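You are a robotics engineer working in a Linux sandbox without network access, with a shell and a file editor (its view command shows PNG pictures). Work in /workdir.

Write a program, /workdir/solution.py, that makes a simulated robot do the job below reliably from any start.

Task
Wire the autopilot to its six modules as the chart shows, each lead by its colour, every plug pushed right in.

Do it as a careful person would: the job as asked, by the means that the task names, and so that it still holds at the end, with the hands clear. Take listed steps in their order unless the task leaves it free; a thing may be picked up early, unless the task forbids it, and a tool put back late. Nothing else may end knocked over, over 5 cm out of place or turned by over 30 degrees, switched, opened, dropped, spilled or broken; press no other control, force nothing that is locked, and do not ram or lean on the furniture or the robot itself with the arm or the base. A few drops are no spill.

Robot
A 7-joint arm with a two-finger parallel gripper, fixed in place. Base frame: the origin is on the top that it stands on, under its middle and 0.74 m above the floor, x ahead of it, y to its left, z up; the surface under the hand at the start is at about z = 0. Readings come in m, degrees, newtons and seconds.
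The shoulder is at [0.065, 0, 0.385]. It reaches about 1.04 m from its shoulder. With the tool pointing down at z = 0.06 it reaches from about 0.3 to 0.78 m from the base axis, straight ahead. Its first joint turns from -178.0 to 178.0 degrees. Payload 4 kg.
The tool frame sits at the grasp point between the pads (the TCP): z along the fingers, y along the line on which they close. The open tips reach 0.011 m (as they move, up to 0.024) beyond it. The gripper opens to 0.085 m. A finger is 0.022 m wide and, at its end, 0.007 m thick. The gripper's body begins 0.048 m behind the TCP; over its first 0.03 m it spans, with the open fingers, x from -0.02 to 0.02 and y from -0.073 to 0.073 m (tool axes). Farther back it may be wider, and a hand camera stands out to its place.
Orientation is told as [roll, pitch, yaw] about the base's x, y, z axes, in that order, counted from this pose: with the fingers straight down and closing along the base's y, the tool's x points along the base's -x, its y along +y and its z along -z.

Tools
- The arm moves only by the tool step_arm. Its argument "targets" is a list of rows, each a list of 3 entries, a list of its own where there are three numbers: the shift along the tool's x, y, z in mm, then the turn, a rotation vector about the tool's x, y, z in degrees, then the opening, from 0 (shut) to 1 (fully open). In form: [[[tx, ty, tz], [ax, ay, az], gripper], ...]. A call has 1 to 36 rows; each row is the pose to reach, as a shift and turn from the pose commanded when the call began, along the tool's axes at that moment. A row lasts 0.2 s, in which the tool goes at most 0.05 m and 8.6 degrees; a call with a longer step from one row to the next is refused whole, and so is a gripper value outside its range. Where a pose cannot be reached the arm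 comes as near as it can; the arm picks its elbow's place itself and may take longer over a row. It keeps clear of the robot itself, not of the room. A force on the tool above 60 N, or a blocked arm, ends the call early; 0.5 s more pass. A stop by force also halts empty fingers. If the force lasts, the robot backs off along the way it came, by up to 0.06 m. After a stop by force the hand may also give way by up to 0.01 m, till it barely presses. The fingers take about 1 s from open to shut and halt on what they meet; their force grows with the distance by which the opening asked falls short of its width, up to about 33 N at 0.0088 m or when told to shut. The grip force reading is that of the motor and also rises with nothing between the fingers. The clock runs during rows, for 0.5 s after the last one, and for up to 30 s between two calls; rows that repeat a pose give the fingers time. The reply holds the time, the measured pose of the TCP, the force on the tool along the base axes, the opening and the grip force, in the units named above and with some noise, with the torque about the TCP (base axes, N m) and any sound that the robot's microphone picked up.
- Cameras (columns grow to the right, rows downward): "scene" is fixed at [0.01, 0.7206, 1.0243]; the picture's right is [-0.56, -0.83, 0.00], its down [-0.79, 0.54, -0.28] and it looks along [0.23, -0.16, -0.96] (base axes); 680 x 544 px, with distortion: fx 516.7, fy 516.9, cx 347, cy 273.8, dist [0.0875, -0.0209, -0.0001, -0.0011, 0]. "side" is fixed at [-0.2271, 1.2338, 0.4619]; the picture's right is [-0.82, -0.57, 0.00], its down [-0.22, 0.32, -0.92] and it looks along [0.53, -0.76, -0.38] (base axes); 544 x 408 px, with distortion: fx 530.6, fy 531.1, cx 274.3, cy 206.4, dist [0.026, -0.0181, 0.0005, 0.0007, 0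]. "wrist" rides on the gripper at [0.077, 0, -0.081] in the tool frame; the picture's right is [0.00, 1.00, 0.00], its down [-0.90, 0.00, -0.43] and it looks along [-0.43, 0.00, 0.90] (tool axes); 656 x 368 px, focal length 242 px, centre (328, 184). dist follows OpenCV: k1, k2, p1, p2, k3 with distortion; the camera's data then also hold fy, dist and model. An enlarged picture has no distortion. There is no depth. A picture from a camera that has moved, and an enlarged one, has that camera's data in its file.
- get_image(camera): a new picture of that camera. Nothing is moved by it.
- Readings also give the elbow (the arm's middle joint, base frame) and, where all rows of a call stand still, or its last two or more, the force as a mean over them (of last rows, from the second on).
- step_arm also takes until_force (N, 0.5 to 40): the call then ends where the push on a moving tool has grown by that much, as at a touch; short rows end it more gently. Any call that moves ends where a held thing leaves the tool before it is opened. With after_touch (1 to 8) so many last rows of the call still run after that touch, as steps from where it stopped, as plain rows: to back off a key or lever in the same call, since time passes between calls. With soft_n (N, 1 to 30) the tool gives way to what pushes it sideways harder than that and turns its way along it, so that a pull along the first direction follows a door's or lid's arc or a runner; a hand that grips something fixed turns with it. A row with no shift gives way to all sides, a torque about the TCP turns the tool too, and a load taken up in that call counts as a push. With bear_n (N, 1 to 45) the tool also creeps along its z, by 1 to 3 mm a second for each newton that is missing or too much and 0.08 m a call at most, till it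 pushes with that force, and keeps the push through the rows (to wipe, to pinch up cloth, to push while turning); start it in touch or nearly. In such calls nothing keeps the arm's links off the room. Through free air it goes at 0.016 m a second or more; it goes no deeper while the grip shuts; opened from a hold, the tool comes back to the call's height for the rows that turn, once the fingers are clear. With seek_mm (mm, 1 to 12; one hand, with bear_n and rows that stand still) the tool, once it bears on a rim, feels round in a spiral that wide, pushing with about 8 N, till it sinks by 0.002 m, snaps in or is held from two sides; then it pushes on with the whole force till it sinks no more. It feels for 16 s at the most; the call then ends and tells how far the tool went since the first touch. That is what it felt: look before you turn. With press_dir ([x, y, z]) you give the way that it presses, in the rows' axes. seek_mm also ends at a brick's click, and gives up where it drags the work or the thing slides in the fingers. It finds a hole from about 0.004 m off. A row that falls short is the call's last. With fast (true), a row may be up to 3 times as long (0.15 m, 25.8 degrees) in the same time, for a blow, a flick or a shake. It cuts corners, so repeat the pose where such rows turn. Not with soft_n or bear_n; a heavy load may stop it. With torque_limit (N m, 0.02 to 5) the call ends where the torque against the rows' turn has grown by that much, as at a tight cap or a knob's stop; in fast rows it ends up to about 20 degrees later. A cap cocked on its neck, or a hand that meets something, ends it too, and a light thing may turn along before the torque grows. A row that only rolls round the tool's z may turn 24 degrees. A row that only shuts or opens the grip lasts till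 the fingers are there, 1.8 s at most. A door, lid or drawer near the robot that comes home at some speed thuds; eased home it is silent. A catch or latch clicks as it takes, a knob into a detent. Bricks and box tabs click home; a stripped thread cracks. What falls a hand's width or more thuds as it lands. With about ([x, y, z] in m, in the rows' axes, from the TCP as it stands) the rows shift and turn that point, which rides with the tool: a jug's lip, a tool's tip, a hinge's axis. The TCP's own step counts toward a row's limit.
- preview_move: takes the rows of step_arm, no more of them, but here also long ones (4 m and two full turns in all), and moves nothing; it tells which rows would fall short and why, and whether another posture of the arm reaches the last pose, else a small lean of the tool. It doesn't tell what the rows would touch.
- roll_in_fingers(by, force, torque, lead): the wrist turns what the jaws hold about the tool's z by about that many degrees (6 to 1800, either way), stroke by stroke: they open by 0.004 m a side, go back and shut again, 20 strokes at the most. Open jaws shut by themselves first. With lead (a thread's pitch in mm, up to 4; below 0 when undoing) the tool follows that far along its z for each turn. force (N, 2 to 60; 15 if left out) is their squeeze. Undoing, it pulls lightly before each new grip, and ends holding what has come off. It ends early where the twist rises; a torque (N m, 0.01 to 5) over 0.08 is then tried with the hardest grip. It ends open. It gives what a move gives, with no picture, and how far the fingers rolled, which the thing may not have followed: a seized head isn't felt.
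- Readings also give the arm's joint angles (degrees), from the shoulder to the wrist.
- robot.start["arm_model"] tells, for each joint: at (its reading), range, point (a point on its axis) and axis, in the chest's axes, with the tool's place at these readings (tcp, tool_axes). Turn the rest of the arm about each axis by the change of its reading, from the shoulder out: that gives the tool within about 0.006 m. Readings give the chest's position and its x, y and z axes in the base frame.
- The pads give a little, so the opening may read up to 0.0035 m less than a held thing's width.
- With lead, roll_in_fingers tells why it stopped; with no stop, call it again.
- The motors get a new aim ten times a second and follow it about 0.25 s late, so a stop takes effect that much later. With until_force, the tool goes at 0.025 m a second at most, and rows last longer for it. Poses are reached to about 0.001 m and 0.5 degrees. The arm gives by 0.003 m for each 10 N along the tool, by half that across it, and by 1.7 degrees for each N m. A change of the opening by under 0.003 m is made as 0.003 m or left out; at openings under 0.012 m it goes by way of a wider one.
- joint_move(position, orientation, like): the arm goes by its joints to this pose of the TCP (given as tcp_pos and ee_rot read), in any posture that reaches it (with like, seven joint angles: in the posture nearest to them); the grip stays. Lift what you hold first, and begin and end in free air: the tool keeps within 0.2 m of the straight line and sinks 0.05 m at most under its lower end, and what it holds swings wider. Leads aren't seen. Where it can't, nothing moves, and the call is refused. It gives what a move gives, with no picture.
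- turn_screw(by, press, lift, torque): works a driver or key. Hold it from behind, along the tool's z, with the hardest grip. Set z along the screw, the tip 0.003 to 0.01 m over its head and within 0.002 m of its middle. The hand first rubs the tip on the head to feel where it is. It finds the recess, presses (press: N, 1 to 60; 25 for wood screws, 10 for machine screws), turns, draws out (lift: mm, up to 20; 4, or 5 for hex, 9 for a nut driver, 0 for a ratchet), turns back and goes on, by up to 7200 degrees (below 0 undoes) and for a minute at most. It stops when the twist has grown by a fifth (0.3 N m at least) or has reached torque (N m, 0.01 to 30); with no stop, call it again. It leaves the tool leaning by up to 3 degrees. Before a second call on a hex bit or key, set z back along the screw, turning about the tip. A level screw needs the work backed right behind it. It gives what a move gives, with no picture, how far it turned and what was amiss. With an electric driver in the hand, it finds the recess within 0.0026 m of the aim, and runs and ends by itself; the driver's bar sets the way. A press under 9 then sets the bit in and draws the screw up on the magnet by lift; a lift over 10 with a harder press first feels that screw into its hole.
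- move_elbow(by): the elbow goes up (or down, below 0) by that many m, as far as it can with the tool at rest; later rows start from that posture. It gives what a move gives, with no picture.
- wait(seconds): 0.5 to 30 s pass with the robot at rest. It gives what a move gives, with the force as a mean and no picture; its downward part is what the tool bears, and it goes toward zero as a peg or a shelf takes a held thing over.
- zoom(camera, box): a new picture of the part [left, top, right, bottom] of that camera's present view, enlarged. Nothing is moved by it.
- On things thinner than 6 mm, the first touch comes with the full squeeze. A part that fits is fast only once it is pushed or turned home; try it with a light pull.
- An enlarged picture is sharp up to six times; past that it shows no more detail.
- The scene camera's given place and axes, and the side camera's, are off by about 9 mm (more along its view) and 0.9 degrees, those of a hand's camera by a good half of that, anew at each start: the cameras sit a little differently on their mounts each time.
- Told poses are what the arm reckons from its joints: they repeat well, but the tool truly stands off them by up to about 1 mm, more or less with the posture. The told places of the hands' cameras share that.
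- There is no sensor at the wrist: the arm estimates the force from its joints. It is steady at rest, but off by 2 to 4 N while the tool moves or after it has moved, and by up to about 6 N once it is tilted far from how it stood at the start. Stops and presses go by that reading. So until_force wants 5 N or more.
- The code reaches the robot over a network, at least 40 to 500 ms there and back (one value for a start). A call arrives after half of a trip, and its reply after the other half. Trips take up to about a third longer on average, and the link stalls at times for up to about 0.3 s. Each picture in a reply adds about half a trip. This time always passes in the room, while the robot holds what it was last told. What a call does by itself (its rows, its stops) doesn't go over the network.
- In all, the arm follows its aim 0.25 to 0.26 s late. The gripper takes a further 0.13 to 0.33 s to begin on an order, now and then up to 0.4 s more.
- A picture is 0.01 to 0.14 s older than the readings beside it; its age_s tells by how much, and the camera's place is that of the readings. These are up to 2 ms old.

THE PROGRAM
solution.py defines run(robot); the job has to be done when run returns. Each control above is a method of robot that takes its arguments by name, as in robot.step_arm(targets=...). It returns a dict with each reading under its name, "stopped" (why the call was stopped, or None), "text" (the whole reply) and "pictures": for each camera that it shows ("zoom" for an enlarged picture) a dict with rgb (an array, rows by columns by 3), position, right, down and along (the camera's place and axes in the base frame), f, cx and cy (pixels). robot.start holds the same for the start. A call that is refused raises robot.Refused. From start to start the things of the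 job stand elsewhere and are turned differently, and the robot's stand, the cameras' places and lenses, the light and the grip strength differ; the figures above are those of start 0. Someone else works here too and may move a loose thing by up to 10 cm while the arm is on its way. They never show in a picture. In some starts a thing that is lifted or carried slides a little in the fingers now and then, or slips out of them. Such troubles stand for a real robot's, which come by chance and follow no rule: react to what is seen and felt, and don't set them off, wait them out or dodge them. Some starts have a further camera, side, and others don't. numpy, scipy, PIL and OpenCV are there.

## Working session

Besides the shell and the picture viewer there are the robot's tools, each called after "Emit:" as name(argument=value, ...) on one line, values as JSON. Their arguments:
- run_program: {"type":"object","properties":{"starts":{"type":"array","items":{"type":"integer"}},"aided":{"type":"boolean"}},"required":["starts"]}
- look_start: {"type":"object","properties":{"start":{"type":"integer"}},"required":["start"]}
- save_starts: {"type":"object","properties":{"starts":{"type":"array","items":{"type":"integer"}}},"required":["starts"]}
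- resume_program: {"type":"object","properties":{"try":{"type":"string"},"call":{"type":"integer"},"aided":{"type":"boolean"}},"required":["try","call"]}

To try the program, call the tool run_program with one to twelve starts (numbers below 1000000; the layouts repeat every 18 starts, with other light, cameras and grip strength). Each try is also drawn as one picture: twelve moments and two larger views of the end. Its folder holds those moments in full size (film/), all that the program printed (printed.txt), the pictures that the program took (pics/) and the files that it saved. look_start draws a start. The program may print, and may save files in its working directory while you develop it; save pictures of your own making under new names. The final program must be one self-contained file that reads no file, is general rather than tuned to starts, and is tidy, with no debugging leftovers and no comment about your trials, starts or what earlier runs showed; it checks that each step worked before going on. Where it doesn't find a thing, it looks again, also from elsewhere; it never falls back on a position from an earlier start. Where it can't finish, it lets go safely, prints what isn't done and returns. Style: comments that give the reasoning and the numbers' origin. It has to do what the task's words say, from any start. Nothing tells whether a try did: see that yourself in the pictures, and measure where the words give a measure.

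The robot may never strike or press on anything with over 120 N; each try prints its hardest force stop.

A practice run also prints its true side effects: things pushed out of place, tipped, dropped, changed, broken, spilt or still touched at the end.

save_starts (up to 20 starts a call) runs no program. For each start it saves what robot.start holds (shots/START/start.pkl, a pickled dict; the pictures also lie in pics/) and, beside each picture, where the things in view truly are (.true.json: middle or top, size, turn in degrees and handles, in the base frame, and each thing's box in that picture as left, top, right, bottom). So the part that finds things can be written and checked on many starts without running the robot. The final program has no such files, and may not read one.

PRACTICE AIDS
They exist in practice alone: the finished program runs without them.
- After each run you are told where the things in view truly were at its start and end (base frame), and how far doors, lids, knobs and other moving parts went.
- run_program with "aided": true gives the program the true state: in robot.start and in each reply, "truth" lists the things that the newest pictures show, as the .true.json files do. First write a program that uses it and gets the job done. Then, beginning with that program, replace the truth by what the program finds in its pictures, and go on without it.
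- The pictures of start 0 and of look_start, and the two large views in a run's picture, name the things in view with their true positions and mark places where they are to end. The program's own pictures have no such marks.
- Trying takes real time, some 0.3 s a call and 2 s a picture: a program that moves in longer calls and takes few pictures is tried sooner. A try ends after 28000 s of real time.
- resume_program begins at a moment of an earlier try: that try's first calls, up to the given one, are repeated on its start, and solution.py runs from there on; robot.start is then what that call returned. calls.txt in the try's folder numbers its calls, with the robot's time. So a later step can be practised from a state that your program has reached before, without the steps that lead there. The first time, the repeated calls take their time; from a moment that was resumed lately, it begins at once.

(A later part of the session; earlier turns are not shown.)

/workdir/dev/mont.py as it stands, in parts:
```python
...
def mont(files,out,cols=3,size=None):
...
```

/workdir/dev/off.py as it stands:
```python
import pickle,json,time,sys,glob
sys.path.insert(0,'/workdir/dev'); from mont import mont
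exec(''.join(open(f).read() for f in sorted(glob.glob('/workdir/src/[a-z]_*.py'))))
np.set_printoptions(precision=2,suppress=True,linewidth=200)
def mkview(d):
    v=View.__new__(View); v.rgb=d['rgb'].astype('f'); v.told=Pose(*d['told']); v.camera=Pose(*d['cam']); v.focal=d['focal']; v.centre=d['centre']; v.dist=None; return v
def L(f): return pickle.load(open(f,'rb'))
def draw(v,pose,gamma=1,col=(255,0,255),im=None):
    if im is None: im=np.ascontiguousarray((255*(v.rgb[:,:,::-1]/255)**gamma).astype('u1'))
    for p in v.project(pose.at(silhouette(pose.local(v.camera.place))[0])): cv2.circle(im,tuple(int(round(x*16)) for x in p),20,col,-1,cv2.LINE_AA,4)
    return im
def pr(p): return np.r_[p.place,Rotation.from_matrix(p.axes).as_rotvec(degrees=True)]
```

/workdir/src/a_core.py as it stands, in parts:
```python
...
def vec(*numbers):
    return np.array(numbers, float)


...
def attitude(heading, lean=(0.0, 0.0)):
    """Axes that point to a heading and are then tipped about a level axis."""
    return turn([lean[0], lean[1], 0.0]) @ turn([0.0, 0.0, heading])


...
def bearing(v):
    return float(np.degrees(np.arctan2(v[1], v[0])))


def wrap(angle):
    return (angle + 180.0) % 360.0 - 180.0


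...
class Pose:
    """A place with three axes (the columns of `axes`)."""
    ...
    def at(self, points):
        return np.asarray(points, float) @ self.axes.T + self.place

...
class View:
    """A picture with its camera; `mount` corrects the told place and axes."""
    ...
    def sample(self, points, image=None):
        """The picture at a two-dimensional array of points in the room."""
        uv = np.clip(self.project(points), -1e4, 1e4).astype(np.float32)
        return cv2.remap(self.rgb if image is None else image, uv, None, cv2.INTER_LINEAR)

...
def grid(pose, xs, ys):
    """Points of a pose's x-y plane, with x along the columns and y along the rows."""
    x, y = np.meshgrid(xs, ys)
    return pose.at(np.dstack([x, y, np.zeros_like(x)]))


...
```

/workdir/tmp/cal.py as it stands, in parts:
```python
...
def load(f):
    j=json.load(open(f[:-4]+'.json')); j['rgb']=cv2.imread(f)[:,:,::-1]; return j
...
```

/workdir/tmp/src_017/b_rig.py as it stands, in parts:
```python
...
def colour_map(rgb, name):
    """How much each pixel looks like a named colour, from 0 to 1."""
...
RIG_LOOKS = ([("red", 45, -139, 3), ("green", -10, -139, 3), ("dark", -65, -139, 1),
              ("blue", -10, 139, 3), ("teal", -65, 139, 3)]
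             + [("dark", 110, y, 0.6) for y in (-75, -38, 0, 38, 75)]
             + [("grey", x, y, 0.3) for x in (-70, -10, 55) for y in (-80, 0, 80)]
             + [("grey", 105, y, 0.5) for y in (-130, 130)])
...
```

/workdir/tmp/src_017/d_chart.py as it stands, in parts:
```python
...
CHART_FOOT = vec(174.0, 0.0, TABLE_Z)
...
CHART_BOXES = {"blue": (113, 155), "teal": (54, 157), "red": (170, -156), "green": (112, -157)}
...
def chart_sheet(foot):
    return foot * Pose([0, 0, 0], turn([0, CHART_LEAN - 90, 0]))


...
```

```bash
cd /workdir && for s in 18 20 23 28; do echo "== $s"; awk '/push RC IN/{f=1} f{print; n++} n>9{exit}' runs/019_start$s/log.txt | cut -c1-230; done
```

```text
== 18
 343.2 push RC IN True False [ 90.3 -23.7  58.8] [-1.9 -1.1  0.3] 14.10
 346.7 push RC IN False False [110.4 -24.2  58.9] [-2.6 -0.5  0.3] 14.10
 375.9 push RC IN True True [ 7.2 -0.3  0.4] [ 1.9  1.  -0.6] 14.10
 385.8    likeness [0.00, 0.00]
 391.8 spot yellow 480 [[0.15, [-43.   6.  -9.   0.  -2.  19.]]]
 391.8 spot yellow 75.00 [[0.20, [ -43.    6.   -8.    2.   -0. -163.]]]
 395.8 spot yellow 480 [[0.19, [ -44.    5.   -9.    6.    4. -164.]]]
 395.8 spot yellow 75.00 [[0.23, [ -42.    6.   -8.   -2.   10. -161.]]]
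 400.7 spot yellow 480 [[0.24, [ -44.    6.   -8.    6.   -1. -163.]]]
 400.7 spot yellow 75.00 [[0.31, [ -44.    7.   -9.    4.   -1. -165.]]]
== 20
 348.1 push RC IN True False [ 89.7 -23.8  59. ] [-2.5 -1.3  0.9] 13.90
 351.5 push RC IN False False [110.4 -23.8  59.1] [-2.1 -2.   0.3] 13.90
 378.9 push RC IN True True [ 7.6  0.5 -0.2] [ 5.  -1.1 -1. ] 13.90
 388.9    likeness [0.00, 0.00]
 394.8 spot yellow 480 [[0.23, [-44.   7.  -9.  -1.  -1.  19.]]]
 394.8 spot yellow 75.00 [[0.29, [ -44.    8.   -8.    1.   12. -165.]]]
 404.2    likeness [0.42, 0.18]
 404.2 plug yellow [ -45.4    8.1   -6.3  -12.1   -3.8 -160.9]
 410.8 grip 9.90 lean 8.88 [  4.9   0.6 -22.5   0.2   0.    0.1] [ 0.3 -2.2  5.9]
 410.8 TROUBLE RECEIVER the fingers did not close on the plug's sides
== 23
 348.0 push RC IN True False [ 89.6 -24.8  59.9] [-1.4 -1.1  0.7] 13.90
 351.5 push RC IN False False [109.4 -24.6  60. ] [-0.5  0.1  0. ] 13.90
 378.4 push RC IN True True [6.9 0.4 0.4] [ 1.9 -1.2 -1.3] 13.90
 389.5    likeness [0.00, 0.00]
 396.3 spot yellow 480 [[0.22, [ -43.    5.   -8.   -1.    3. -166.]]]
 396.3 spot yellow 75.00 [[0.37, [ -43.    5.   -8.    2.   14. -164.]]]
 405.6    likeness [0.42, 0.28]
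 405.6 plug yellow [ -44.     6.8   -6.5  -10.1   -7.9 -160.5]
 412.4 grip 9.90 lean 9.01 [  5.2   0.4 -22.2   0.1  -0.1   0. ] [ 0.6 -3.2  5. ]
 412.4 TROUBLE RECEIVER the fingers did not close on the plug's sides
== 28
 340.5 push RC IN True False [ 91.9 -23.8  58.4] [ 0.6  1.8 -1.8] 14.00
 343.9 push RC IN False False [111.8 -23.9  58. ] [ 0.4  0.8 -1.6] 14.00
 373.1 push RC IN True True [ 8.2 -0.1  0. ] [ 3.9  1.7 -0.9] 14.00
 382.2    likeness [0.00, 0.00]
 388.2 spot yellow 480 [[0.19, [ -43.    5.   -9.   -0.    2. -165.]]]
 388.2 spot yellow 75.00 [[0.41, [ -42.    5.   -8.    1.   13. -163.]]]
 397.9    likeness [0.43, 0.14]
 397.9 plug yellow [ -43.4    5.8   -6.4  -20.6   -4.2 -155.7]
 404.6 grip 10.10 lean 15.04 [  5.    0.2 -23.4   0.1  -0.2   0.1] [ 1.7 -1.7  6.7]
 404.6 TROUBLE RECEIVER the fingers did not close on the plug's sides
```

View /workdir/runs/019_start22/film.png

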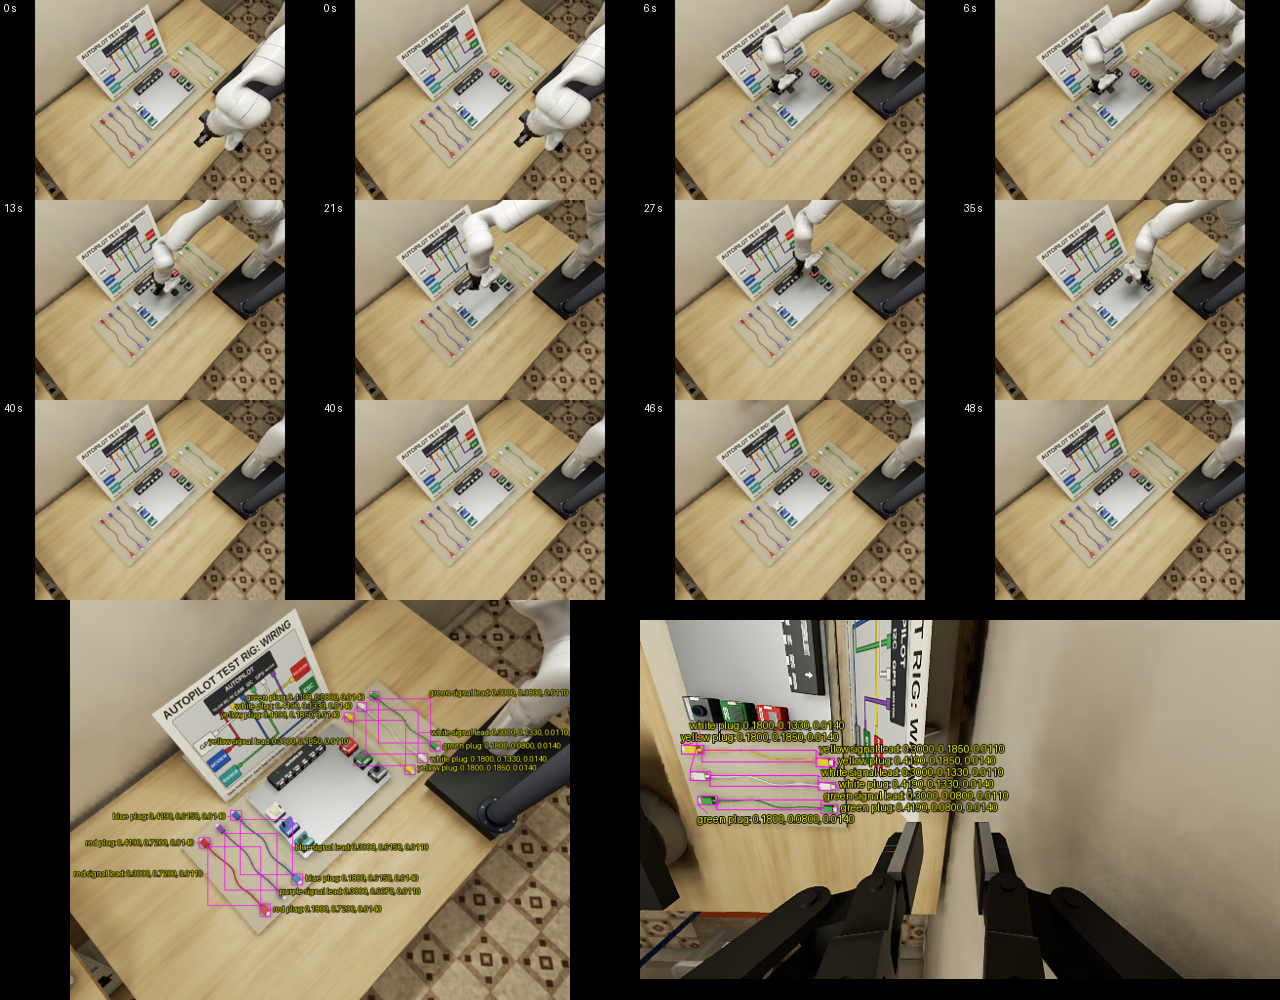

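View /workdir/runs/019_start24/film.png

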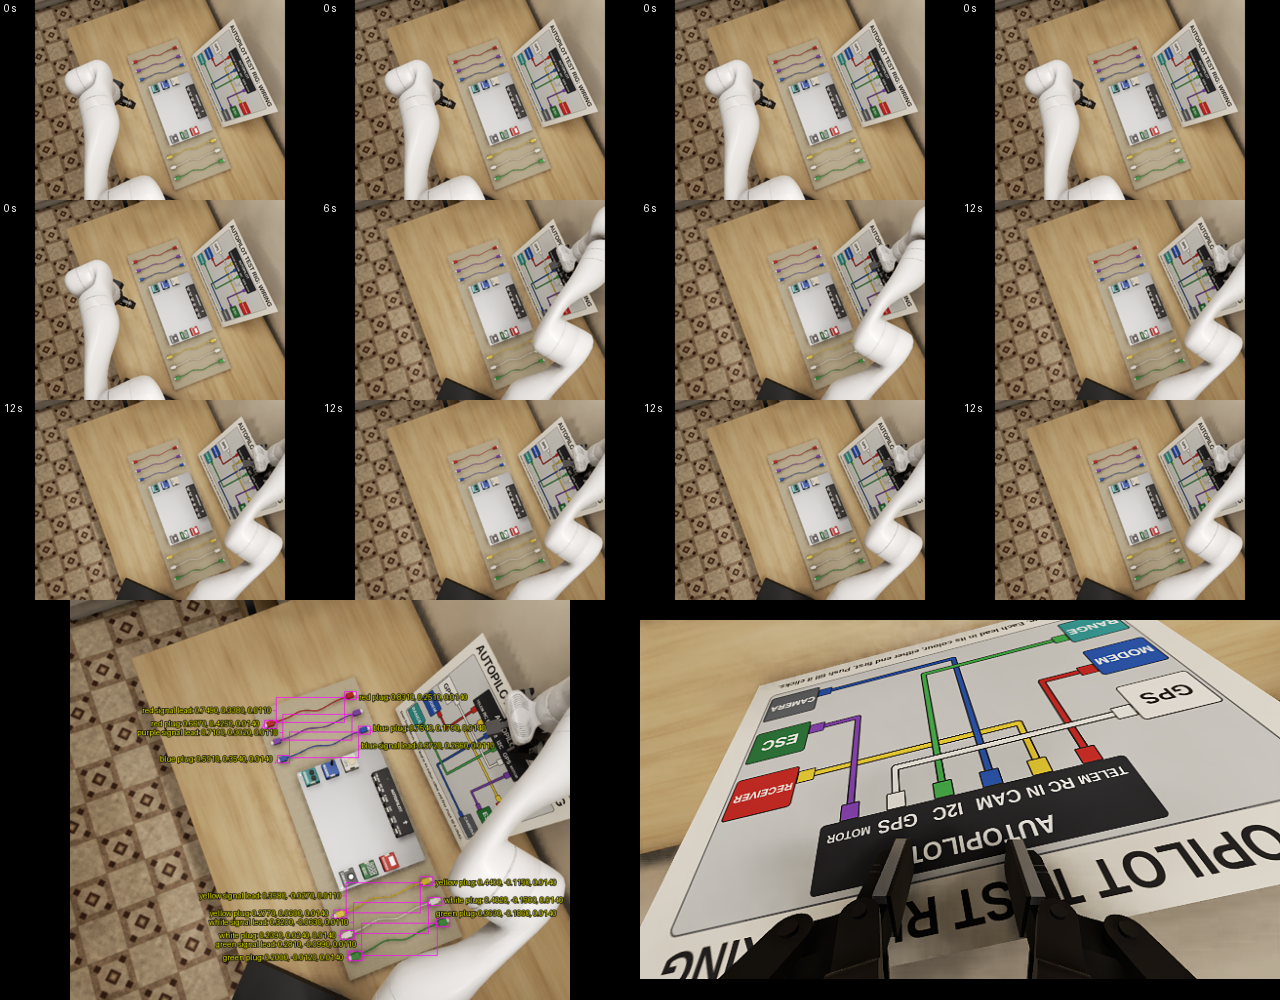

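```bash
cd /workdir && ls runs/019_start24/pics runs/019_start22/pics; ls shots | tr '\n' ' '; head -12 runs/019_start26/calls.txt | cut -c1-150
```

```text
runs/019_start22/pics:
000_scene.json
000_scene.png
000_side.json
000_side.png
000_wrist.json
000_wrist.png
001_scene.json
001_scene.png
003_wrist.json
003_wrist.png
006_zoom.json
006_zoom.png
008_zoom.json
008_zoom.png
010_zoom.json
010_zoom.png
013_zoom.json
013_zoom.png
015_zoom.json
015_zoom.png
016_side.json
016_side.png
019_wrist.json
019_wrist.png
021_zoom.json
021_zoom.png
024_zoom.json
024_zoom.png
026_zoom.json
026_zoom.png
028_zoom.json
028_zoom.png
031_zoom.json
031_zoom.png
034_wrist.json
034_wrist.png

runs/019_start24/pics:
000_scene.json
000_scene.png
000_side.json
000_side.png
000_wrist.json
000_wrist.png
001_scene.json
001_scene.png
004_wrist.json
004_wrist.png
0 1 10 11 12 13 14 15 16 17 2 3 4 5 6 7 8 9 1 0.1 s get_image
2 6.3 s step_arm
3 10.9 s step_arm
4 11.0 s get_image
5 13.1 s step_arm
6 13.2 s zoom
7 14.7 s step_arm
8 14.8 s zoom
9 16.6 s step_arm
10 16.7 s zoom
11 18.4 s step_arm
12 18.5 s zoom
```

Emit:
save_starts(starts=[18,19,20,21,22,23,24,25,26,27,28,29,30,31,32,33,34,35,36,37])

```text
shots/18: start.pkl, pics/000_scene.true.json, pics/000_wrist.true.json, pics/000_side.true.json
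shots/19: start.pkl, pics/000_scene.true.json, pics/000_wrist.true.json, pics/000_side.true.json
shots/20: start.pkl, pics/000_scene.true.json, pics/000_wrist.true.json, pics/000_side.true.json
shots/21: start.pkl, pics/000_scene.true.json, pics/000_wrist.true.json, pics/000_side.true.json
shots/22: start.pkl, pics/000_scene.true.json, pics/000_wrist.true.json, pics/000_side.true.json
shots/23: start.pkl, pics/000_scene.true.json, pics/000_wrist.true.json, pics/000_side.true.json
shots/24: start.pkl, pics/000_scene.true.json, pics/000_wrist.true.json, pics/000_side.true.json
shots/25: start.pkl, pics/000_scene.true.json, pics/000_wrist.true.json, pics/000_side.true.json
shots/26: start.pkl, pics/000_scene.true.json, pics/000_wrist.true.json, pics/000_side.true.json
shots/27: start.pkl, pics/000_scene.true.json, pics/000_wrist.true.json, pics/000_side.true.json
shots/28: start.pkl, pics/000_scene.true.json, pics/000_wrist.true.json, pics/000_side.true.json
shots/29: start.pkl, pics/000_scene.true.json, pics/000_wrist.true.json, pics/000_side.true.json
shots/30: start.pkl, pics/000_scene.true.json, pics/000_wrist.true.json, pics/000_side.true.json
shots/31: start.pkl, pics/000_scene.true.json, pics/000_wrist.true.json, pics/000_side.true.json
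shots/32: start.pkl, pics/000_scene.true.json, pics/000_wrist.true.json, pics/000_side.true.json
shots/33: start.pkl, pics/000_scene.true.json, pics/000_wrist.true.json, pics/000_side.true.json
shots/34: start.pkl, pics/000_scene.true.json, pics/000_wrist.true.json, pics/000_side.true.json
shots/35: start.pkl, pics/000_scene.true.json, pics/000_wrist.true.json, pics/000_side.true.json
shots/36: start.pkl, pics/000_scene.true.json, pics/000_wrist.true.json, pics/000_side.true.json
shots/37: start.pkl, pics/000_scene.true.json, pics/000_wrist.true.json, pics/000_side.true.json
```

Emit:
save_starts(starts=[38,39,40,41,42,43,44,45,46,47,48,49,50,51,52,53,54,55,56,57])

```text
shots/38: start.pkl, pics/000_scene.true.json, pics/000_wrist.true.json, pics/000_side.true.json
shots/39: start.pkl, pics/000_scene.true.json, pics/000_wrist.true.json, pics/000_side.true.json
shots/40: start.pkl, pics/000_scene.true.json, pics/000_wrist.true.json, pics/000_side.true.json
shots/41: start.pkl, pics/000_scene.true.json, pics/000_wrist.true.json, pics/000_side.true.json
shots/42: start.pkl, pics/000_scene.true.json, pics/000_wrist.true.json, pics/000_side.true.json
shots/43: start.pkl, pics/000_scene.true.json, pics/000_wrist.true.json, pics/000_side.true.json
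shots/44: start.pkl, pics/000_scene.true.json, pics/000_wrist.true.json, pics/000_side.true.json
shots/45: start.pkl, pics/000_scene.true.json, pics/000_wrist.true.json, pics/000_side.true.json
shots/46: start.pkl, pics/000_scene.true.json, pics/000_wrist.true.json, pics/000_side.true.json
shots/47: start.pkl, pics/000_scene.true.json, pics/000_wrist.true.json, pics/000_side.true.json
shots/48: start.pkl, pics/000_scene.true.json, pics/000_wrist.true.json, pics/000_side.true.json
shots/49: start.pkl, pics/000_scene.true.json, pics/000_wrist.true.json, pics/000_side.true.json
shots/50: start.pkl, pics/000_scene.true.json, pics/000_wrist.true.json, pics/000_side.true.json
shots/51: start.pkl, pics/000_scene.true.json, pics/000_wrist.true.json, pics/000_side.true.json
shots/52: start.pkl, pics/000_scene.true.json, pics/000_wrist.true.json, pics/000_side.true.json
shots/53: start.pkl, pics/000_scene.true.json, pics/000_wrist.true.json, pics/000_side.true.json
shots/54: start.pkl, pics/000_scene.true.json, pics/000_wrist.true.json, pics/000_side.true.json
shots/55: start.pkl, pics/000_scene.true.json, pics/000_wrist.true.json, pics/000_side.true.json
shots/56: start.pkl, pics/000_scene.true.json, pics/000_wrist.true.json, pics/000_side.true.json
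shots/57: start.pkl, pics/000_scene.true.json, pics/000_wrist.true.json, pics/000_side.true.json
```

Emit:
save_starts(starts=[58,59,60,61,62,63,64,65,66,67,68,69,70,71,72,73,74,75,76,77])

```text
shots/58: start.pkl, pics/000_scene.true.json, pics/000_wrist.true.json, pics/000_side.true.json
shots/59: start.pkl, pics/000_scene.true.json, pics/000_wrist.true.json, pics/000_side.true.json
shots/60: start.pkl, pics/000_scene.true.json, pics/000_wrist.true.json, pics/000_side.true.json
shots/61: start.pkl, pics/000_scene.true.json, pics/000_wrist.true.json, pics/000_side.true.json
shots/62: start.pkl, pics/000_scene.true.json, pics/000_wrist.true.json, pics/000_side.true.json
shots/63: start.pkl, pics/000_scene.true.json, pics/000_wrist.true.json, pics/000_side.true.json
shots/64: start.pkl, pics/000_scene.true.json, pics/000_wrist.true.json, pics/000_side.true.json
shots/65: start.pkl, pics/000_scene.true.json, pics/000_wrist.true.json, pics/000_side.true.json
shots/66: start.pkl, pics/000_scene.true.json, pics/000_wrist.true.json, pics/000_side.true.json
shots/67: start.pkl, pics/000_scene.true.json, pics/000_wrist.true.json, pics/000_side.true.json
shots/68: start.pkl, pics/000_scene.true.json, pics/000_wrist.true.json, pics/000_side.true.json
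shots/69: start.pkl, pics/000_scene.true.json, pics/000_wrist.true.json, pics/000_side.true.json
shots/70: start.pkl, pics/000_scene.true.json, pics/000_wrist.true.json, pics/000_side.true.json
shots/71: start.pkl, pics/000_scene.true.json, pics/000_wrist.true.json, pics/000_side.true.json
shots/72: start.pkl, pics/000_scene.true.json, pics/000_wrist.true.json, pics/000_side.true.json
shots/73: start.pkl, pics/000_scene.true.json, pics/000_wrist.true.json, pics/000_side.true.json
shots/74: start.pkl, pics/000_scene.true.json, pics/000_wrist.true.json, pics/000_side.true.json
shots/75: start.pkl, pics/000_scene.true.json, pics/000_wrist.true.json, pics/000_side.true.json
shots/76: start.pkl, pics/000_scene.true.json, pics/000_wrist.true.json, pics/000_side.true.json
shots/77: start.pkl, pics/000_scene.true.json, pics/000_wrist.true.json, pics/000_side.true.json
```

```bash
cd /workdir && cat dev/mont.py; cat > tmp/t7.py <<'EOF'
exec(open('dev/off.py').read())
def truerig(s):
    t={}
    for f in glob.glob(f'shots/{s}/pics/*.true.json'):
        for o in json.load(open(f)):
            t[o['name']]=o
    return t
if __name__=='__main__':
    print(json.load(open('shots/24/pics/000_scene.true.json')))
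    ims=[]
    for s in range(18,36):
        st=L(f'shots/{s}/start.pkl'); print(s,st['tcp_pos'],st['ee_rot'],list(st['pictures']),np.round(st['pictures']['scene']['position'],2))
        ims.append(cv2.resize(st['pictures']['wrist']['rgb'][:,:,::-1],(410,230),interpolation=cv2.INTER_AREA))
    mont(ims,'tmp/m.png',4)
EOF
python3 tmp/t7.py 2>&1 | cut -c1-2500
```

```text
import sys,glob,cv2,numpy as np,os
def mont(files,out,cols=3,size=None):
    ims=[]
    for f in files:
        im=cv2.imread(f) if isinstance(f,str) else f
        if size: im=cv2.resize(im,size,interpolation=cv2.INTER_AREA)
        if isinstance(f,str): cv2.putText(im,os.path.basename(f)[:-4],(4,16),0,.55,(255,0,255),2)
        ims.append(im)
    H=max(i.shape[0] for i in ims);W=max(i.shape[1] for i in ims)
    rows=(len(ims)+cols-1)//cols
    M=np.zeros((rows*H,cols*W,3),np.uint8)
    for k,im in enumerate(ims):
        r,c=divmod(k,cols); M[r*H:r*H+im.shape[0],c*W:c*W+im.shape[1]]=im
    cv2.imwrite(out,M)
if __name__=='__main__':
    mont(sys.argv[3:],sys.argv[1],int(sys.argv[2]))
{'time_s': 0.0, 'things': [{'name': 'red signal lead', 'centre': [0.749, 0.338, 0.011], 'corners': [[0.679, 0.412, 0.014], [0.819, 0.263, 0.014], [0.819, 0.263, 0.014], [0.679, 0.412, 0.014]], 'top_z': 0.014, 'box': [280, 132, 373, 166]}, {'name': 'red plug', 'centre': [0.831, 0.251, 0.014], 'size': [0.014, 0.01, 0.027], 'yaw': 43.0, 'tilt': 90, 'foot_top_z': [0.009, 0.019], 'box': [373, 124, 389, 135]}, {'name': 'red plug', 'centre': [0.667, 0.425, 0.014], 'size': [0.014, 0.01, 0.027], 'yaw': 43.0, 'tilt': 90, 'foot_top_z': [0.009, 0.019], 'box': [264, 163, 281, 174]}, {'name': 'yellow signal lead', 'centre': [0.358, -0.027, 0.011], 'corners': [[0.289, 0.047, 0.014], [0.428, -0.102, 0.014], [0.428, -0.102, 0.014], [0.289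, 0.047, 0.014]], 'top_z': 0.014, 'box': [375, 384, 476, 425]}, {'name': 'yellow plug', 'centre': [0.44, -0.115, 0.014], 'size': [0.014, 0.01, 0.027], 'yaw': 43.0, 'tilt': 90, 'foot_top_z': [0.009, 0.019], 'box': [475, 376, 493, 388]}, {'name': 'yellow plug', 'centre': [0.277, 0.06, 0.014], 'size': [0.014, 0.01, 0.027], 'yaw': 43.0, 'tilt': 90, 'foot_top_z': [0.009, 0.019], 'box': [358, 421, 376, 432]}, {'name': 'blue signal lead', 'centre': [0.672, 0.266, 0.011], 'corners': [[0.603, 0.341, 0.014], [0.742, 0.192, 0.014], [0.742, 0.192, 0.014], [0.603, 0.341, 0.014]], 'top_z': 0.014, 'box': [298, 179, 392, 214]}, {'name': 'blue plug', 'centre': [0.754, 0.179, 0.014], 'size': [0.014, 0.01, 0.027], 'yaw': 43.0, 'tilt': 90, 'foot_top_z': [0.009, 0.019], 'box': [392, 171, 408, 182]}, {'name': 'blue plug', 'centre': [0.591, 0.354, 0.014], 'size': [0.014, 0.01, 0.027], 'yaw': 43.0, 'tilt': 90, 'foot_top_z': [0.009, 0.019], 'box': [282, 211, 298, 221]}, {'name': 'green signal lead', 'centre': [0.281, -0.099, 0.011], 'corners': [[0.212, -0.025, 0.014], [0.351, -0.174, 0.014], [0.351, -0.174, 0.014], [0.212, -0.025, 0.014]], 'top_z': 0.014, 'box': [396, 439, 499, 483]}, {'name': 'green plug', 'centre': [0.363, -0.186, 0.014], 'size': [0.014, 0.01, 0.027], 'yaw': 43.0, 'tilt': 90, 'foot_top_z': [0.009, 0.019], 'box': [498, 432, 516, 444]}, {'name': 'green plug', 'centre': [0.2, -0.012, 0.014], 'size': [0.014, 0.01, 0.027], 'yaw': 43.0, 'tilt': 90, 'foot_top_z': [0.009, 0.019], 'box': [378, 477, 397, 490]}, {'name': 'white signal lead', 'centre': [0.32, -0.063, 0.011], 'corners': [[0.251, 0.012, 0.014], [0.39, -0.137, 0.014], [0.39, -0.137, 0.014], [0.251, 0.012, 0.014]], 'top_z': 0.014, 'box': [385, 411, 487, 453]}, {'name': 'white plug', 'centre': [
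18 [0.4772, 0.2273, 0.2678] [0.1, 0.1, 0.1] ['scene', 'wrist', 'side'] [0.01 0.36 1.03]
19 [0.2649, 0.3367, 0.2842] [0.0, 0.0, 0.0] ['scene', 'wrist', 'side'] [0.45 0.47 1.01]
20 [0.3583, 0.4013, 0.2922] [-0.1, 0.0, 0.0] ['scene', 'wrist', 'side'] [-0.01  0.44  1.05]
21 [-0.0175, 0.5073, 0.3328] [0.0, 0.1, 0.0] ['scene', 'wrist', 'side'] [-0.03  0.53  1.03]
22 [0.0074, 0.4592, 0.3071] [-0.1, 0.0, 0.1] ['scene', 'wrist', 'side'] [0.03 0.68 1.  ]
23 [0.468, 0.3061, 0.276] [0.0, 0.0, 0.0] ['scene', 'wrist', 'side'] [0.05 0.49 1.05]
24 [0.4223, 0.3419, 0.2847] [0.0, 0.0, 0.0] ['scene', 'wrist', 'side'] [0.37 0.12 1.05]
25 [0.022, 0.4803, 0.3124] [0.0, 0.0, 0.0] ['scene', 'wrist', 'side'] [0.03 0.44 1.05]
26 [0.5402, 0.1345, 0.3418] [0.0, 0.0, 0.0] ['scene', 'wrist', 'side'] [ 0.43 -0.42  1.03]
27 [-0.0287, 0.5234, 0.2652] [0.0, 0.0, 0.0] ['scene', 'wrist', 'side'] [0.02 0.47 1.05]
28 [0.1072, 0.447, 0.3613] [0.0, 0.0, 0.0] ['scene', 'wrist', 'side'] [0.34 0.73 1.01]
29 [0.1245, 0.4396, 0.3542] [0.0, 0.0, 0.0] ['scene', 'wrist', 'side'] [0.47 0.28 1.02]
30 [0.5163, 0.1691, 0.3625] [0.0, 0.0, 0.1] ['scene', 'wrist', 'side'] [0.05 0.37 1.05]
31 [-0.055, 0.4564, 0.2736] [0.0, 0.0, 0.1] ['scene', 'wrist', 'side'] [0.05 0.35 1.05]
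32 [0.3083, 0.2993, 0.3016] [0.0, 0.0, 0.0] ['scene', 'wrist', 'side'] [0.37 0.36 1.04]
33 [0.5118, 0.0971, 0.3629] [0.0, 0.0, 0.0] ['scene', 'wrist', 'side'] [0.11 0.23 1.  ]
34 [-0.0793, 0.453, 0.3403] [0.1, 0.0, 0.0] ['scene', 'wrist', 'side'] [0.03 0.76 1.02]
35 [0.2644, 0.4183, 0.3218] [0.0, 0.0, 0.1] ['scene', 'wrist', 'side'] [-0.08  0.32  1.  ]
```

View /workdir/tmp/m.png

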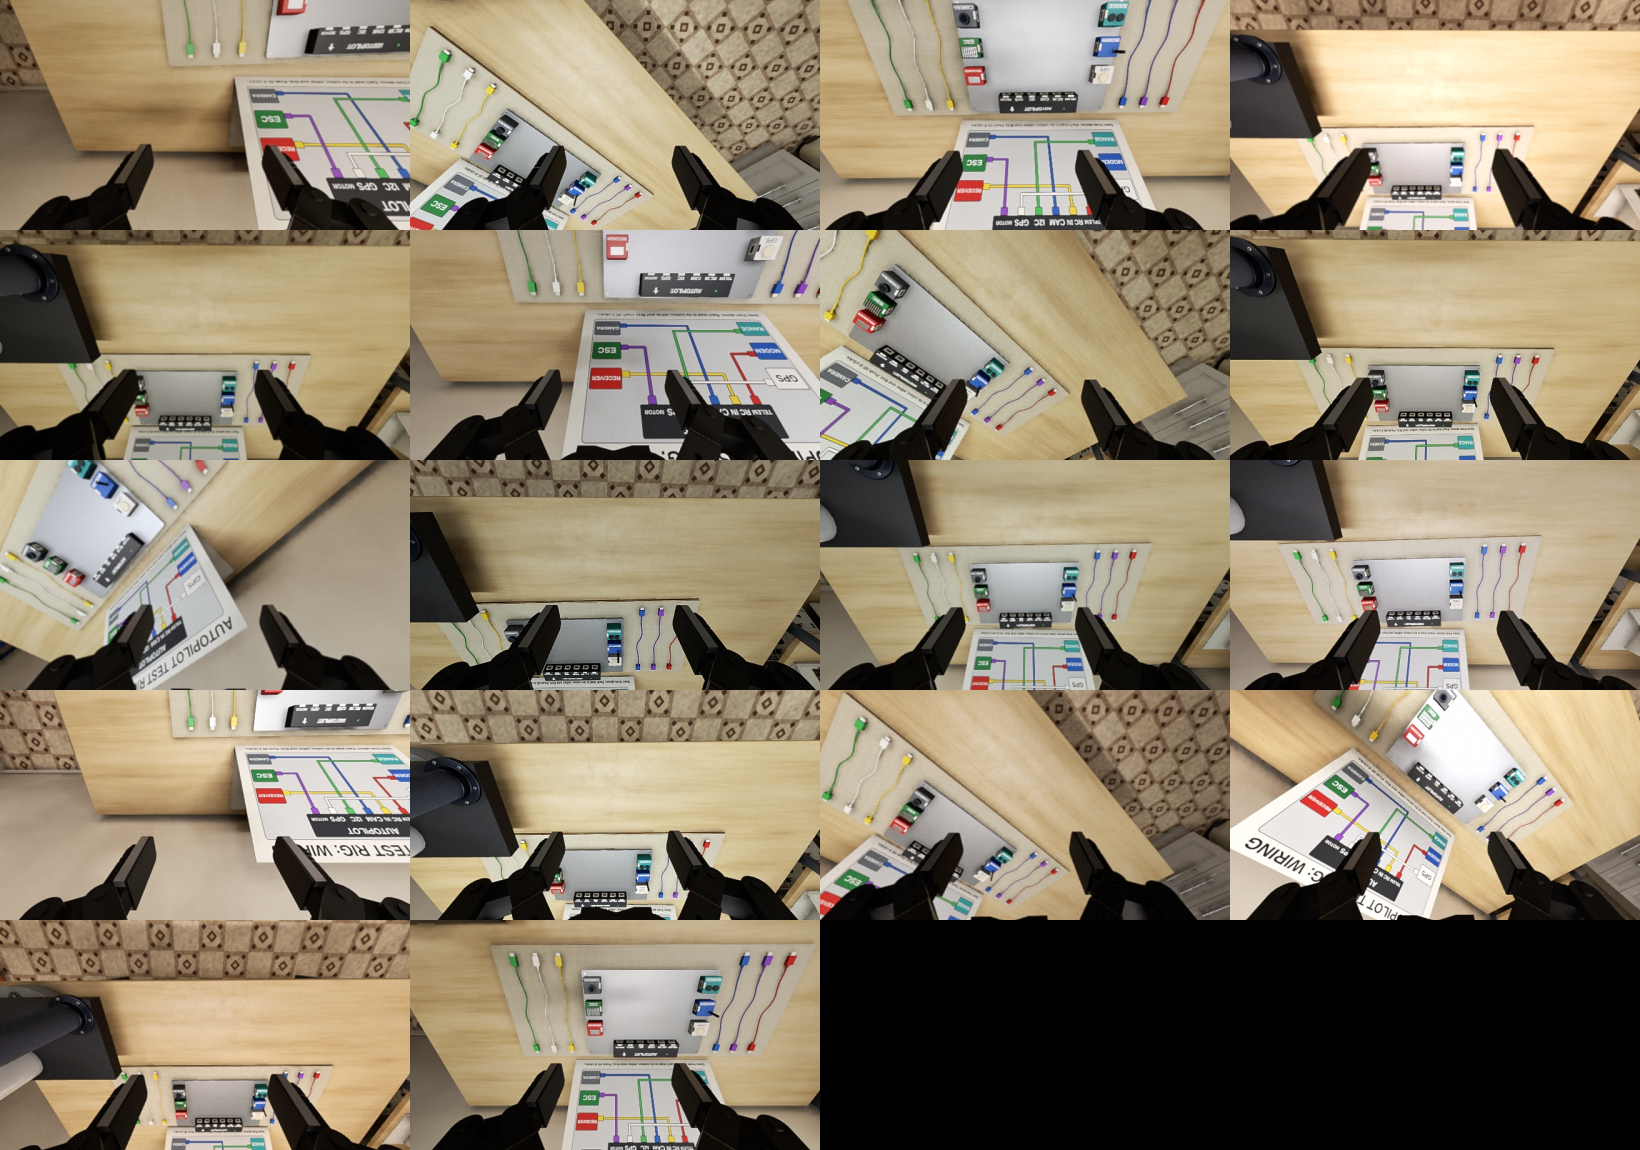

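```bash
cd /workdir && cat > tmp/t8.py <<'EOF'
exec(open('dev/off.py').read())
np.set_printoptions(precision=0)
def truerig(s):
    t={}
    for f in glob.glob(f'shots/{s}/pics/*.true.json'):
        for o in json.load(open(f))['things']: t[o['name']]=o
    for a,b in (('blue','yellow'),('red','green'),('purple','white')):
        if a+' signal lead' in t and b+' signal lead' in t:
            A,B=(1000*np.array(t[c+' signal lead']['centre']) for c in (a,b))
            return Pose([*((A+B)/2)[:2],30.6],attitude(bearing(A-B)-90))
RL=[(n,(x,y,12),w) for n,x,y,w in RIG_LOOKS]
CL=[(n,chart_sheet(Pose(CHART_FOOT+[6,0,0],np.eye(3))).at([x,y,0]),1.5) for n,(x,y) in CHART_BOXES.items()]
def search2(views,looks,middle,half,headings,cell):
    steps=np.arange(-half-350,half+350,cell)
    box=int(30/cell)|1; maps={}
    tops={}
    for name,(x,y,z),w in looks:
        if z not in tops: tops[z]=[v.sample(grid(Pose([*middle[:2],30+z],np.eye(3)),steps,steps)) for v in views]
        if (name,z) not in maps:
            maps[name,z]=cv2.blur(np.mean([colour_map(t,name) for t in tops[z]],0),(box,box))
            if z!=12: maps[name,z]=cv2.dilate(maps[name,z],np.ones((box,box)))
    rim=int(350/cell); inner=len(steps)-2*rim; out=[]
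    S=[]
    for h in headings:
        axes=attitude(h); score=np.zeros((inner,inner),'f')
        for name,(x,y,z),w in looks:
            i,j=np.rint((axes@vec(x,y,0))[:2]/cell).astype(int)+rim
            score+=w*maps[name,z][j:j+inner,i:i+inner]
        S.append(score)
    S=np.array(S)/sum(l[2] for l in looks)
    X,Y=np.meshgrid(middle[0]+steps[rim:rim+inner],middle[1]+steps[rim:rim+inner])
    return S,X,Y
H=np.arange(0,360,4)
for s in range(78):
    st=L(f'shots/{s}/start.pkl'); T=truerig(s); V={k:View(p) for k,p in st['pictures'].items()}
    o='%2d %s'%(s,pr(T)[[0,1,5]])
    for cams,looks in ((['scene'],RL),(['scene'],RL+CL),(['scene','wrist'],RL+CL),(list(V),RL+CL)):
        S,X,Y=search2([V[c] for c in cams],looks,vec(300,0,0),700,H,6.0)
        near=(np.hypot(X-T.place[0],Y-T.place[1])<70)[None]&(abs(wrap(H-T.heading))<20)[:,None,None]
        k=len(cams)
        o+=' | %.2f %.2f%s'%(k*S[near].max(),k*S[~near].max(),' X' if S[near].max()<S[~near].max() else ' ?' if S[near].max()<1.25*S[~near].max() else '  ')
    print(o,len(V),flush=True)
EOF
time python3 tmp/t8.py
```

```text
 0 [283. 508.   2.] | 0.66 0.50   | 0.69 0.38   | 1.00 0.49   | 1.34 0.96   3
 1 [521. 104. -45.] | 0.73 0.52   | 0.72 0.40   | 1.20 0.66   | 1.80 1.02   3
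 2 [296. 438.   1.] | 0.70 0.52   | 0.73 0.40   | 1.23 0.54   | 1.77 0.81   3
 3 [294. 442.   1.] | 0.56 0.41   | 0.58 0.32   | 1.03 0.52   | 1.54 0.94   3
 4 [300. 400.   0.] | 0.68 0.53   | 0.72 0.41   | 0.93 0.58   | 1.59 0.76   3
 5 [300. 450.   0.] | 0.72 0.54   | 0.75 0.42   | 0.97 0.69   | 1.59 0.84   3
 6 [515. 120. -47.] | 0.63 0.53 ? | 0.59 0.40   | 1.10 0.50   | 1.64 0.73   3
 7 [290. 454.  -0.] | 0.69 0.59 ? | 0.71 0.45   | 1.13 0.68   | 1.82 0.87   3
 8 [ 531. -185.   45.] | 0.69 0.59 ? | 0.71 0.45   | 1.08 0.58   | 1.67 0.87   3
 9 [287. 385.   1.] | 0.71 0.50   | 0.74 0.39   | 1.35 0.59   | 1.89 0.80   3
10 [288. 452.   1.] | 0.71 0.51   | 0.72 0.39   | 0.95 0.67   | 1.71 0.87   3
11 [290. 358.   2.] | 0.69 0.51   | 0.70 0.39   | 1.07 0.57   | 1.52 1.02   3
12 [298. 446.   1.] | 0.50 0.51 X | 0.55 0.39   | 1.13 0.58   | 1.90 0.85   3
13 [278. 402.   0.] | 0.69 0.56 ? | 0.56 0.43   | 0.69 0.70 X | 1.31 0.97   3
14 [523. 101. -45.] | 0.70 0.48   | 0.68 0.37   | 1.08 0.60   | 1.74 0.80   3
15 [502. 179. -43.] | 0.70 0.58 ? | 0.69 0.44   | 1.25 0.68   | 1.92 0.90   3
16 [300. 500.   0.] | 0.67 0.43   | 0.62 0.33   | 1.19 0.52   | 1.91 0.88   3
17 [300. 500.   0.] | 0.66 0.50   | 0.70 0.38   | 1.06 0.54   | 1.47 1.04   3
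18 [283. 508.   2.] | 0.61 0.49   | 0.65 0.37   | 0.84 0.63   | 1.43 0.80   3
19 [521. 104. -45.] | 0.69 0.49   | 0.66 0.38   | 1.08 0.58   | 1.85 0.93   3
20 [296. 437.   1.] | 0.71 0.51   | 0.73 0.39   | 1.34 0.63   | 1.95 0.94   3
21 [294. 442.   1.] | 0.71 0.54   | 0.75 0.41   | 1.23 0.53   | 1.94 0.84   3
22 [300. 400.   0.] | 0.66 0.52   | 0.69 0.40   | 1.07 0.51   | 1.60 0.96   3
23 [300. 450.   0.] | 0.68 0.51   | 0.68 0.39   | 0.99 0.73   | 1.46 0.96   3
24 [515. 120. -47.] | 0.60 0.61 X | 0.56 0.46 ? | 0.98 0.58   | 1.48 0.81   3
25 [290. 454.  -0.] | 0.65 0.54 ? | 0.70 0.42   | 1.33 0.60   | 1.87 0.90   3
26 [ 531. -185.   45.] | 0.65 0.52   | 0.68 0.40   | 1.14 0.60   | 1.51 0.62   3
27 [286. 385.   1.] | 0.72 0.55   | 0.74 0.42   | 1.09 0.60   | 1.84 0.95   3
28 [288. 452.   1.] | 0.49 0.41 ? | 0.54 0.31   | 1.12 0.56   | 1.85 0.87   3
29 [290. 359.   2.] | 0.49 0.39   | 0.48 0.30   | 1.01 0.57   | 1.66 0.88   3
30 [298. 446.   1.] | 0.68 0.58 ? | 0.72 0.44   | 0.95 0.70   | 1.55 0.88   3
31 [278. 402.   0.] | 0.65 0.56 ? | 0.50 0.43 ? | 0.88 0.59   | 1.33 0.92   3
32 [523. 101. -45.] | 0.66 0.49   | 0.63 0.38   | 1.09 0.56   | 1.76 0.90   3
33 [502. 179. -43.] | 0.69 0.51   | 0.62 0.39   | 1.13 0.74   | 1.54 0.93   3
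34 [300. 500.   0.] | 0.64 0.51   | 0.69 0.39   | 1.21 0.53   | 2.03 0.90   3
35 [300. 500.   0.] | 0.66 0.48   | 0.70 0.37   | 1.23 0.58   | 1.79 0.84   3
36 [283. 508.   2.] | 0.67 0.58 ? | 0.70 0.44   | 1.26 0.69   | 1.65 0.94   3
37 [521. 104. -45.] | 0.42 0.43 X | 0.48 0.33   | 0.89 0.46   | 1.51 0.82   3
38 [296. 438.   1.] | 0.61 0.40   | 0.57 0.31   | 1.05 0.57   | 1.55 1.02   3
39 [294. 442.   1.] | 0.71 0.45   | 0.72 0.34   | 1.05 0.63   | 1.29 0.95   3
40 [300. 400.   0.] | 0.39 0.59 X | 0.50 0.45 ? | 1.11 0.68   | 1.69 0.87   3
41 [300. 450.   0.] | 0.73 0.48   | 0.73 0.37   | 1.00 0.64   | 1.55 0.84   3
42 [515. 120. -47.] | 0.64 0.51 ? | 0.60 0.39   | 1.13 0.54   | 1.44 0.89   3
43 [289. 454.  -0.] | 0.75 0.51   | 0.76 0.39   | 1.19 0.74   | 1.64 0.91   3
44 [ 531. -185.   45.] | 0.64 0.48   | 0.67 0.37   | 1.10 0.62   | 1.81 0.76   3
45 [286. 385.   1.] | 0.69 0.34   | 0.67 0.28   | 1.17 0.57   | 1.74 0.78   3
46 [288. 451.   1.] | 0.69 0.59 ? | 0.70 0.45   | 1.21 0.74   | 1.81 0.97   3
47 [290. 359.   2.] | 0.57 0.41   | 0.51 0.32   | 0.99 0.53   | 1.48 0.81   3
48 [298. 446.   1.] | 0.69 0.53   | 0.72 0.41   | 1.24 0.52   | 1.84 0.83   3
49 [278. 402.   0.] | 0.59 0.42   | 0.45 0.34   | 0.80 0.57   | 1.33 0.87   3
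50 [523. 101. -45.] | 0.68 0.54 ? | 0.65 0.42   | 0.90 0.58   | 1.62 0.87   3
51 [502. 179. -43.] | 0.66 0.49   | 0.65 0.38   | 1.23 0.67   | 1.89 0.87   3
52 [300. 500.   0.] | 0.58 0.46   | 0.63 0.35   | 0.92 0.64   | 1.53 0.90   3
53 [300. 500.   0.] | 0.71 0.51   | 0.74 0.39   | 1.10 0.53   | 1.86 0.87   3
54 [283. 508.   2.] | 0.61 0.50 ? | 0.67 0.38   | 1.23 0.63   | 1.60 1.09   3
55 [521. 104. -45.] | 0.69 0.57 ? | 0.69 0.44   | 0.98 0.69   | 1.59 0.91   3
56 [296. 438.   1.] | 0.70 0.57 ? | 0.72 0.44   | 1.22 0.55   | 1.67 1.00   3
57 [294. 442.   1.] | 0.50 0.40 ? | 0.53 0.31   | 0.94 0.56   | 1.40 0.97   3
58 [300. 400.   0.] | 0.64 0.54 ? | 0.67 0.41   | 0.93 0.51   | 1.35 1.06   3
59 [300. 450.   0.] | 0.71 0.50   | 0.66 0.38   | 1.05 0.56   | 1.64 0.87   3
60 [515. 120. -47.] | 0.50 0.52 X | 0.53 0.40   | 0.82 0.69 ? | 1.53 0.97   3
61 [289. 454.  -0.] | 0.47 0.51 X | 0.55 0.39   | 1.02 0.60   | 1.43 0.99   3
62 [ 531. -185.   45.] | 0.68 0.60 ? | 0.70 0.46   | 1.25 0.65   | 1.77 0.86   3
63 [286. 385.   1.] | 0.70 0.47   | 0.74 0.38   | 1.14 0.60   | 1.72 0.82   3
64 [288. 452.   1.] | 0.61 0.45   | 0.65 0.34   | 1.06 0.49   | 1.48 0.77   3
65 [290. 359.   2.] | 0.69 0.39   | 0.54 0.30   | 1.10 0.54   | 1.73 0.83   3
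66 [298. 446.   1.] | 0.51 0.51 X | 0.59 0.39   | 1.18 0.61   | 1.81 0.80   3
67 [278. 402.   0.] | 0.66 0.50   | 0.51 0.38   | 0.72 0.59 ? | 1.27 0.89   3
68 [523. 101. -45.] | 0.68 0.50   | 0.66 0.38   | 1.26 0.62   | 1.62 1.21   3
69 [502. 179. -43.] | 0.60 0.40   | 0.60 0.33   | 1.09 0.53   | 1.68 0.86   3
70 [300. 500.   0.] | 0.73 0.62 ? | 0.75 0.47   | 0.87 0.66   | 1.57 0.80   3
71 [300. 500.   0.] | 0.70 0.44   | 0.72 0.33   | 1.11 0.50   | 1.41 0.89   3
72 [283. 508.   2.] | 0.67 0.58 ? | 0.72 0.44   | 0.97 0.75   | 1.51 0.93   3
73 [521. 104. -45.] | 0.67 0.35   | 0.56 0.27   | 1.13 0.54   | 1.73 1.01   3
74 [296. 438.   1.] | 0.68 0.58 ? | 0.72 0.44   | 1.01 0.53   | 1.68 0.80   3
75 [294. 442.   1.] | 0.61 0.46   | 0.67 0.36   | 0.82 0.57   | 1.37 0.90   3
76 [300. 400.   0.] | 0.67 0.55 ? | 0.71 0.42   | 0.93 0.73   | 1.39 0.87   3
77 [300. 450.   0.] | 0.71 0.57 ? | 0.75 0.44   | 1.12 0.58   | 1.52 1.01   3
real	2m9.752s
user	2m3.499s
sys	0m6.233s
```

```bash
cd /workdir && sed -n '1,14p' tmp/t8.py > tmp/t9.py && cat >> tmp/t9.py <<'EOF'
def search3(views,middle,half,headings,cell,comb):
    steps=np.arange(-half-350,half+350,cell)
    box=int(30/cell)|1; maps={}; tops={}
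    for name,(x,y,z),w in RL+CL:
        if z not in tops: tops[z]=[v.sample(grid(Pose([*middle[:2],30+z],np.eye(3)),steps,steps)) for v in views]
        if (name,z) not in maps:
            m=[cv2.blur(colour_map(t,name),(box,box)) for t in tops[z]]
            if z!=12: m=[cv2.dilate(x,np.ones((box+2,box+2))) for x in m]
            maps[name,z]=comb(m,0)
    rim=int(350/cell); inner=len(steps)-2*rim
    out=[]
    for looks in (RL[:5],RL[5:],CL):
      S=[]
      for h in headings:
        axes=attitude(h); score=np.zeros((inner,inner),'f')
        for name,(x,y,z),w in looks:
            i,j=np.rint((axes@vec(x,y,0))[:2]/cell).astype(int)+rim
            score+=w*maps[name,z][j:j+inner,i:i+inner]
        S.append(score)
      out.append(np.array(S)/sum(l[2] for l in looks))
    X,Y=np.meshgrid(middle[0]+steps[rim:rim+inner],middle[1]+steps[rim:rim+inner])
    return out,X,Y
H=np.arange(0,360,4); R=[]
for s in range(78):
    st=L(f'shots/{s}/start.pkl'); T=truerig(s); V={k:View(p) for k,p in st['pictures'].items()}
    r=[]
    for cams in (['scene'],['scene','wrist'],list(V)):
      for comb in (np.max,) :
        (A,B,C),X,Y=search3([V[c] for c in cams],vec(300,0,0),700,H,6.0,comb)
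        near=(np.hypot(X-T.place[0],Y-T.place[1])<70)[None]&(abs(wrap(H-T.heading))<20)[:,None,None]
        for S in ((13*A+6.7*B+6*C)/25.7,np.sqrt((13*A+6.7*B)/19.7*C),np.cbrt(A*B*C)):
            r.append((S[near].max(),S[~near].max()))
    R.append(r)
R=np.array(R); np.set_printoptions(precision=2)
for k in range(R.shape[1]): print(k,'true min',np.sort(R[:,k,0])[:3],'false max',np.sort(R[:,k,1])[-3:],'ratio',np.sort(R[:,k,0]/R[:,k,1])[:4])
EOF
time python3 tmp/t9.py
```

```text
0 true min [0.46 0.48 0.48] false max [0.46 0.46 0.47] ratio [1.11 1.23 1.24 1.3 ]
1 true min [0.38 0.46 0.47] false max [0.45 0.47 0.48] ratio [1.34 1.4  1.4  1.4 ]
2 true min [0.45 0.45 0.48] false max [0.37 0.37 0.42] ratio [1.27 1.39 1.49 1.62]
3 true min [0.52 0.54 0.55] false max [0.54 0.57 0.57] ratio [1.13 1.2  1.22 1.31]
4 true min [0.58 0.59 0.6 ] false max [0.51 0.51 0.51] ratio [1.24 1.35 1.41 1.43]
5 true min [0.55 0.56 0.58] false max [0.49 0.5  0.5 ] ratio [1.31 1.48 1.51 1.54]
6 true min [0.74 0.75 0.77] false max [0.81 0.81 0.84] ratio [1.03 1.03 1.04 1.04]
7 true min [0.76 0.77 0.77] false max [0.84 0.84 0.87] ratio [1.04 1.04 1.04 1.05]
8 true min [0.76 0.77 0.78] false max [0.82 0.83 0.86] ratio [1.03 1.03 1.03 1.04]
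real	2m6.535s
user	2m5.331s
sys	0m5.561s
```

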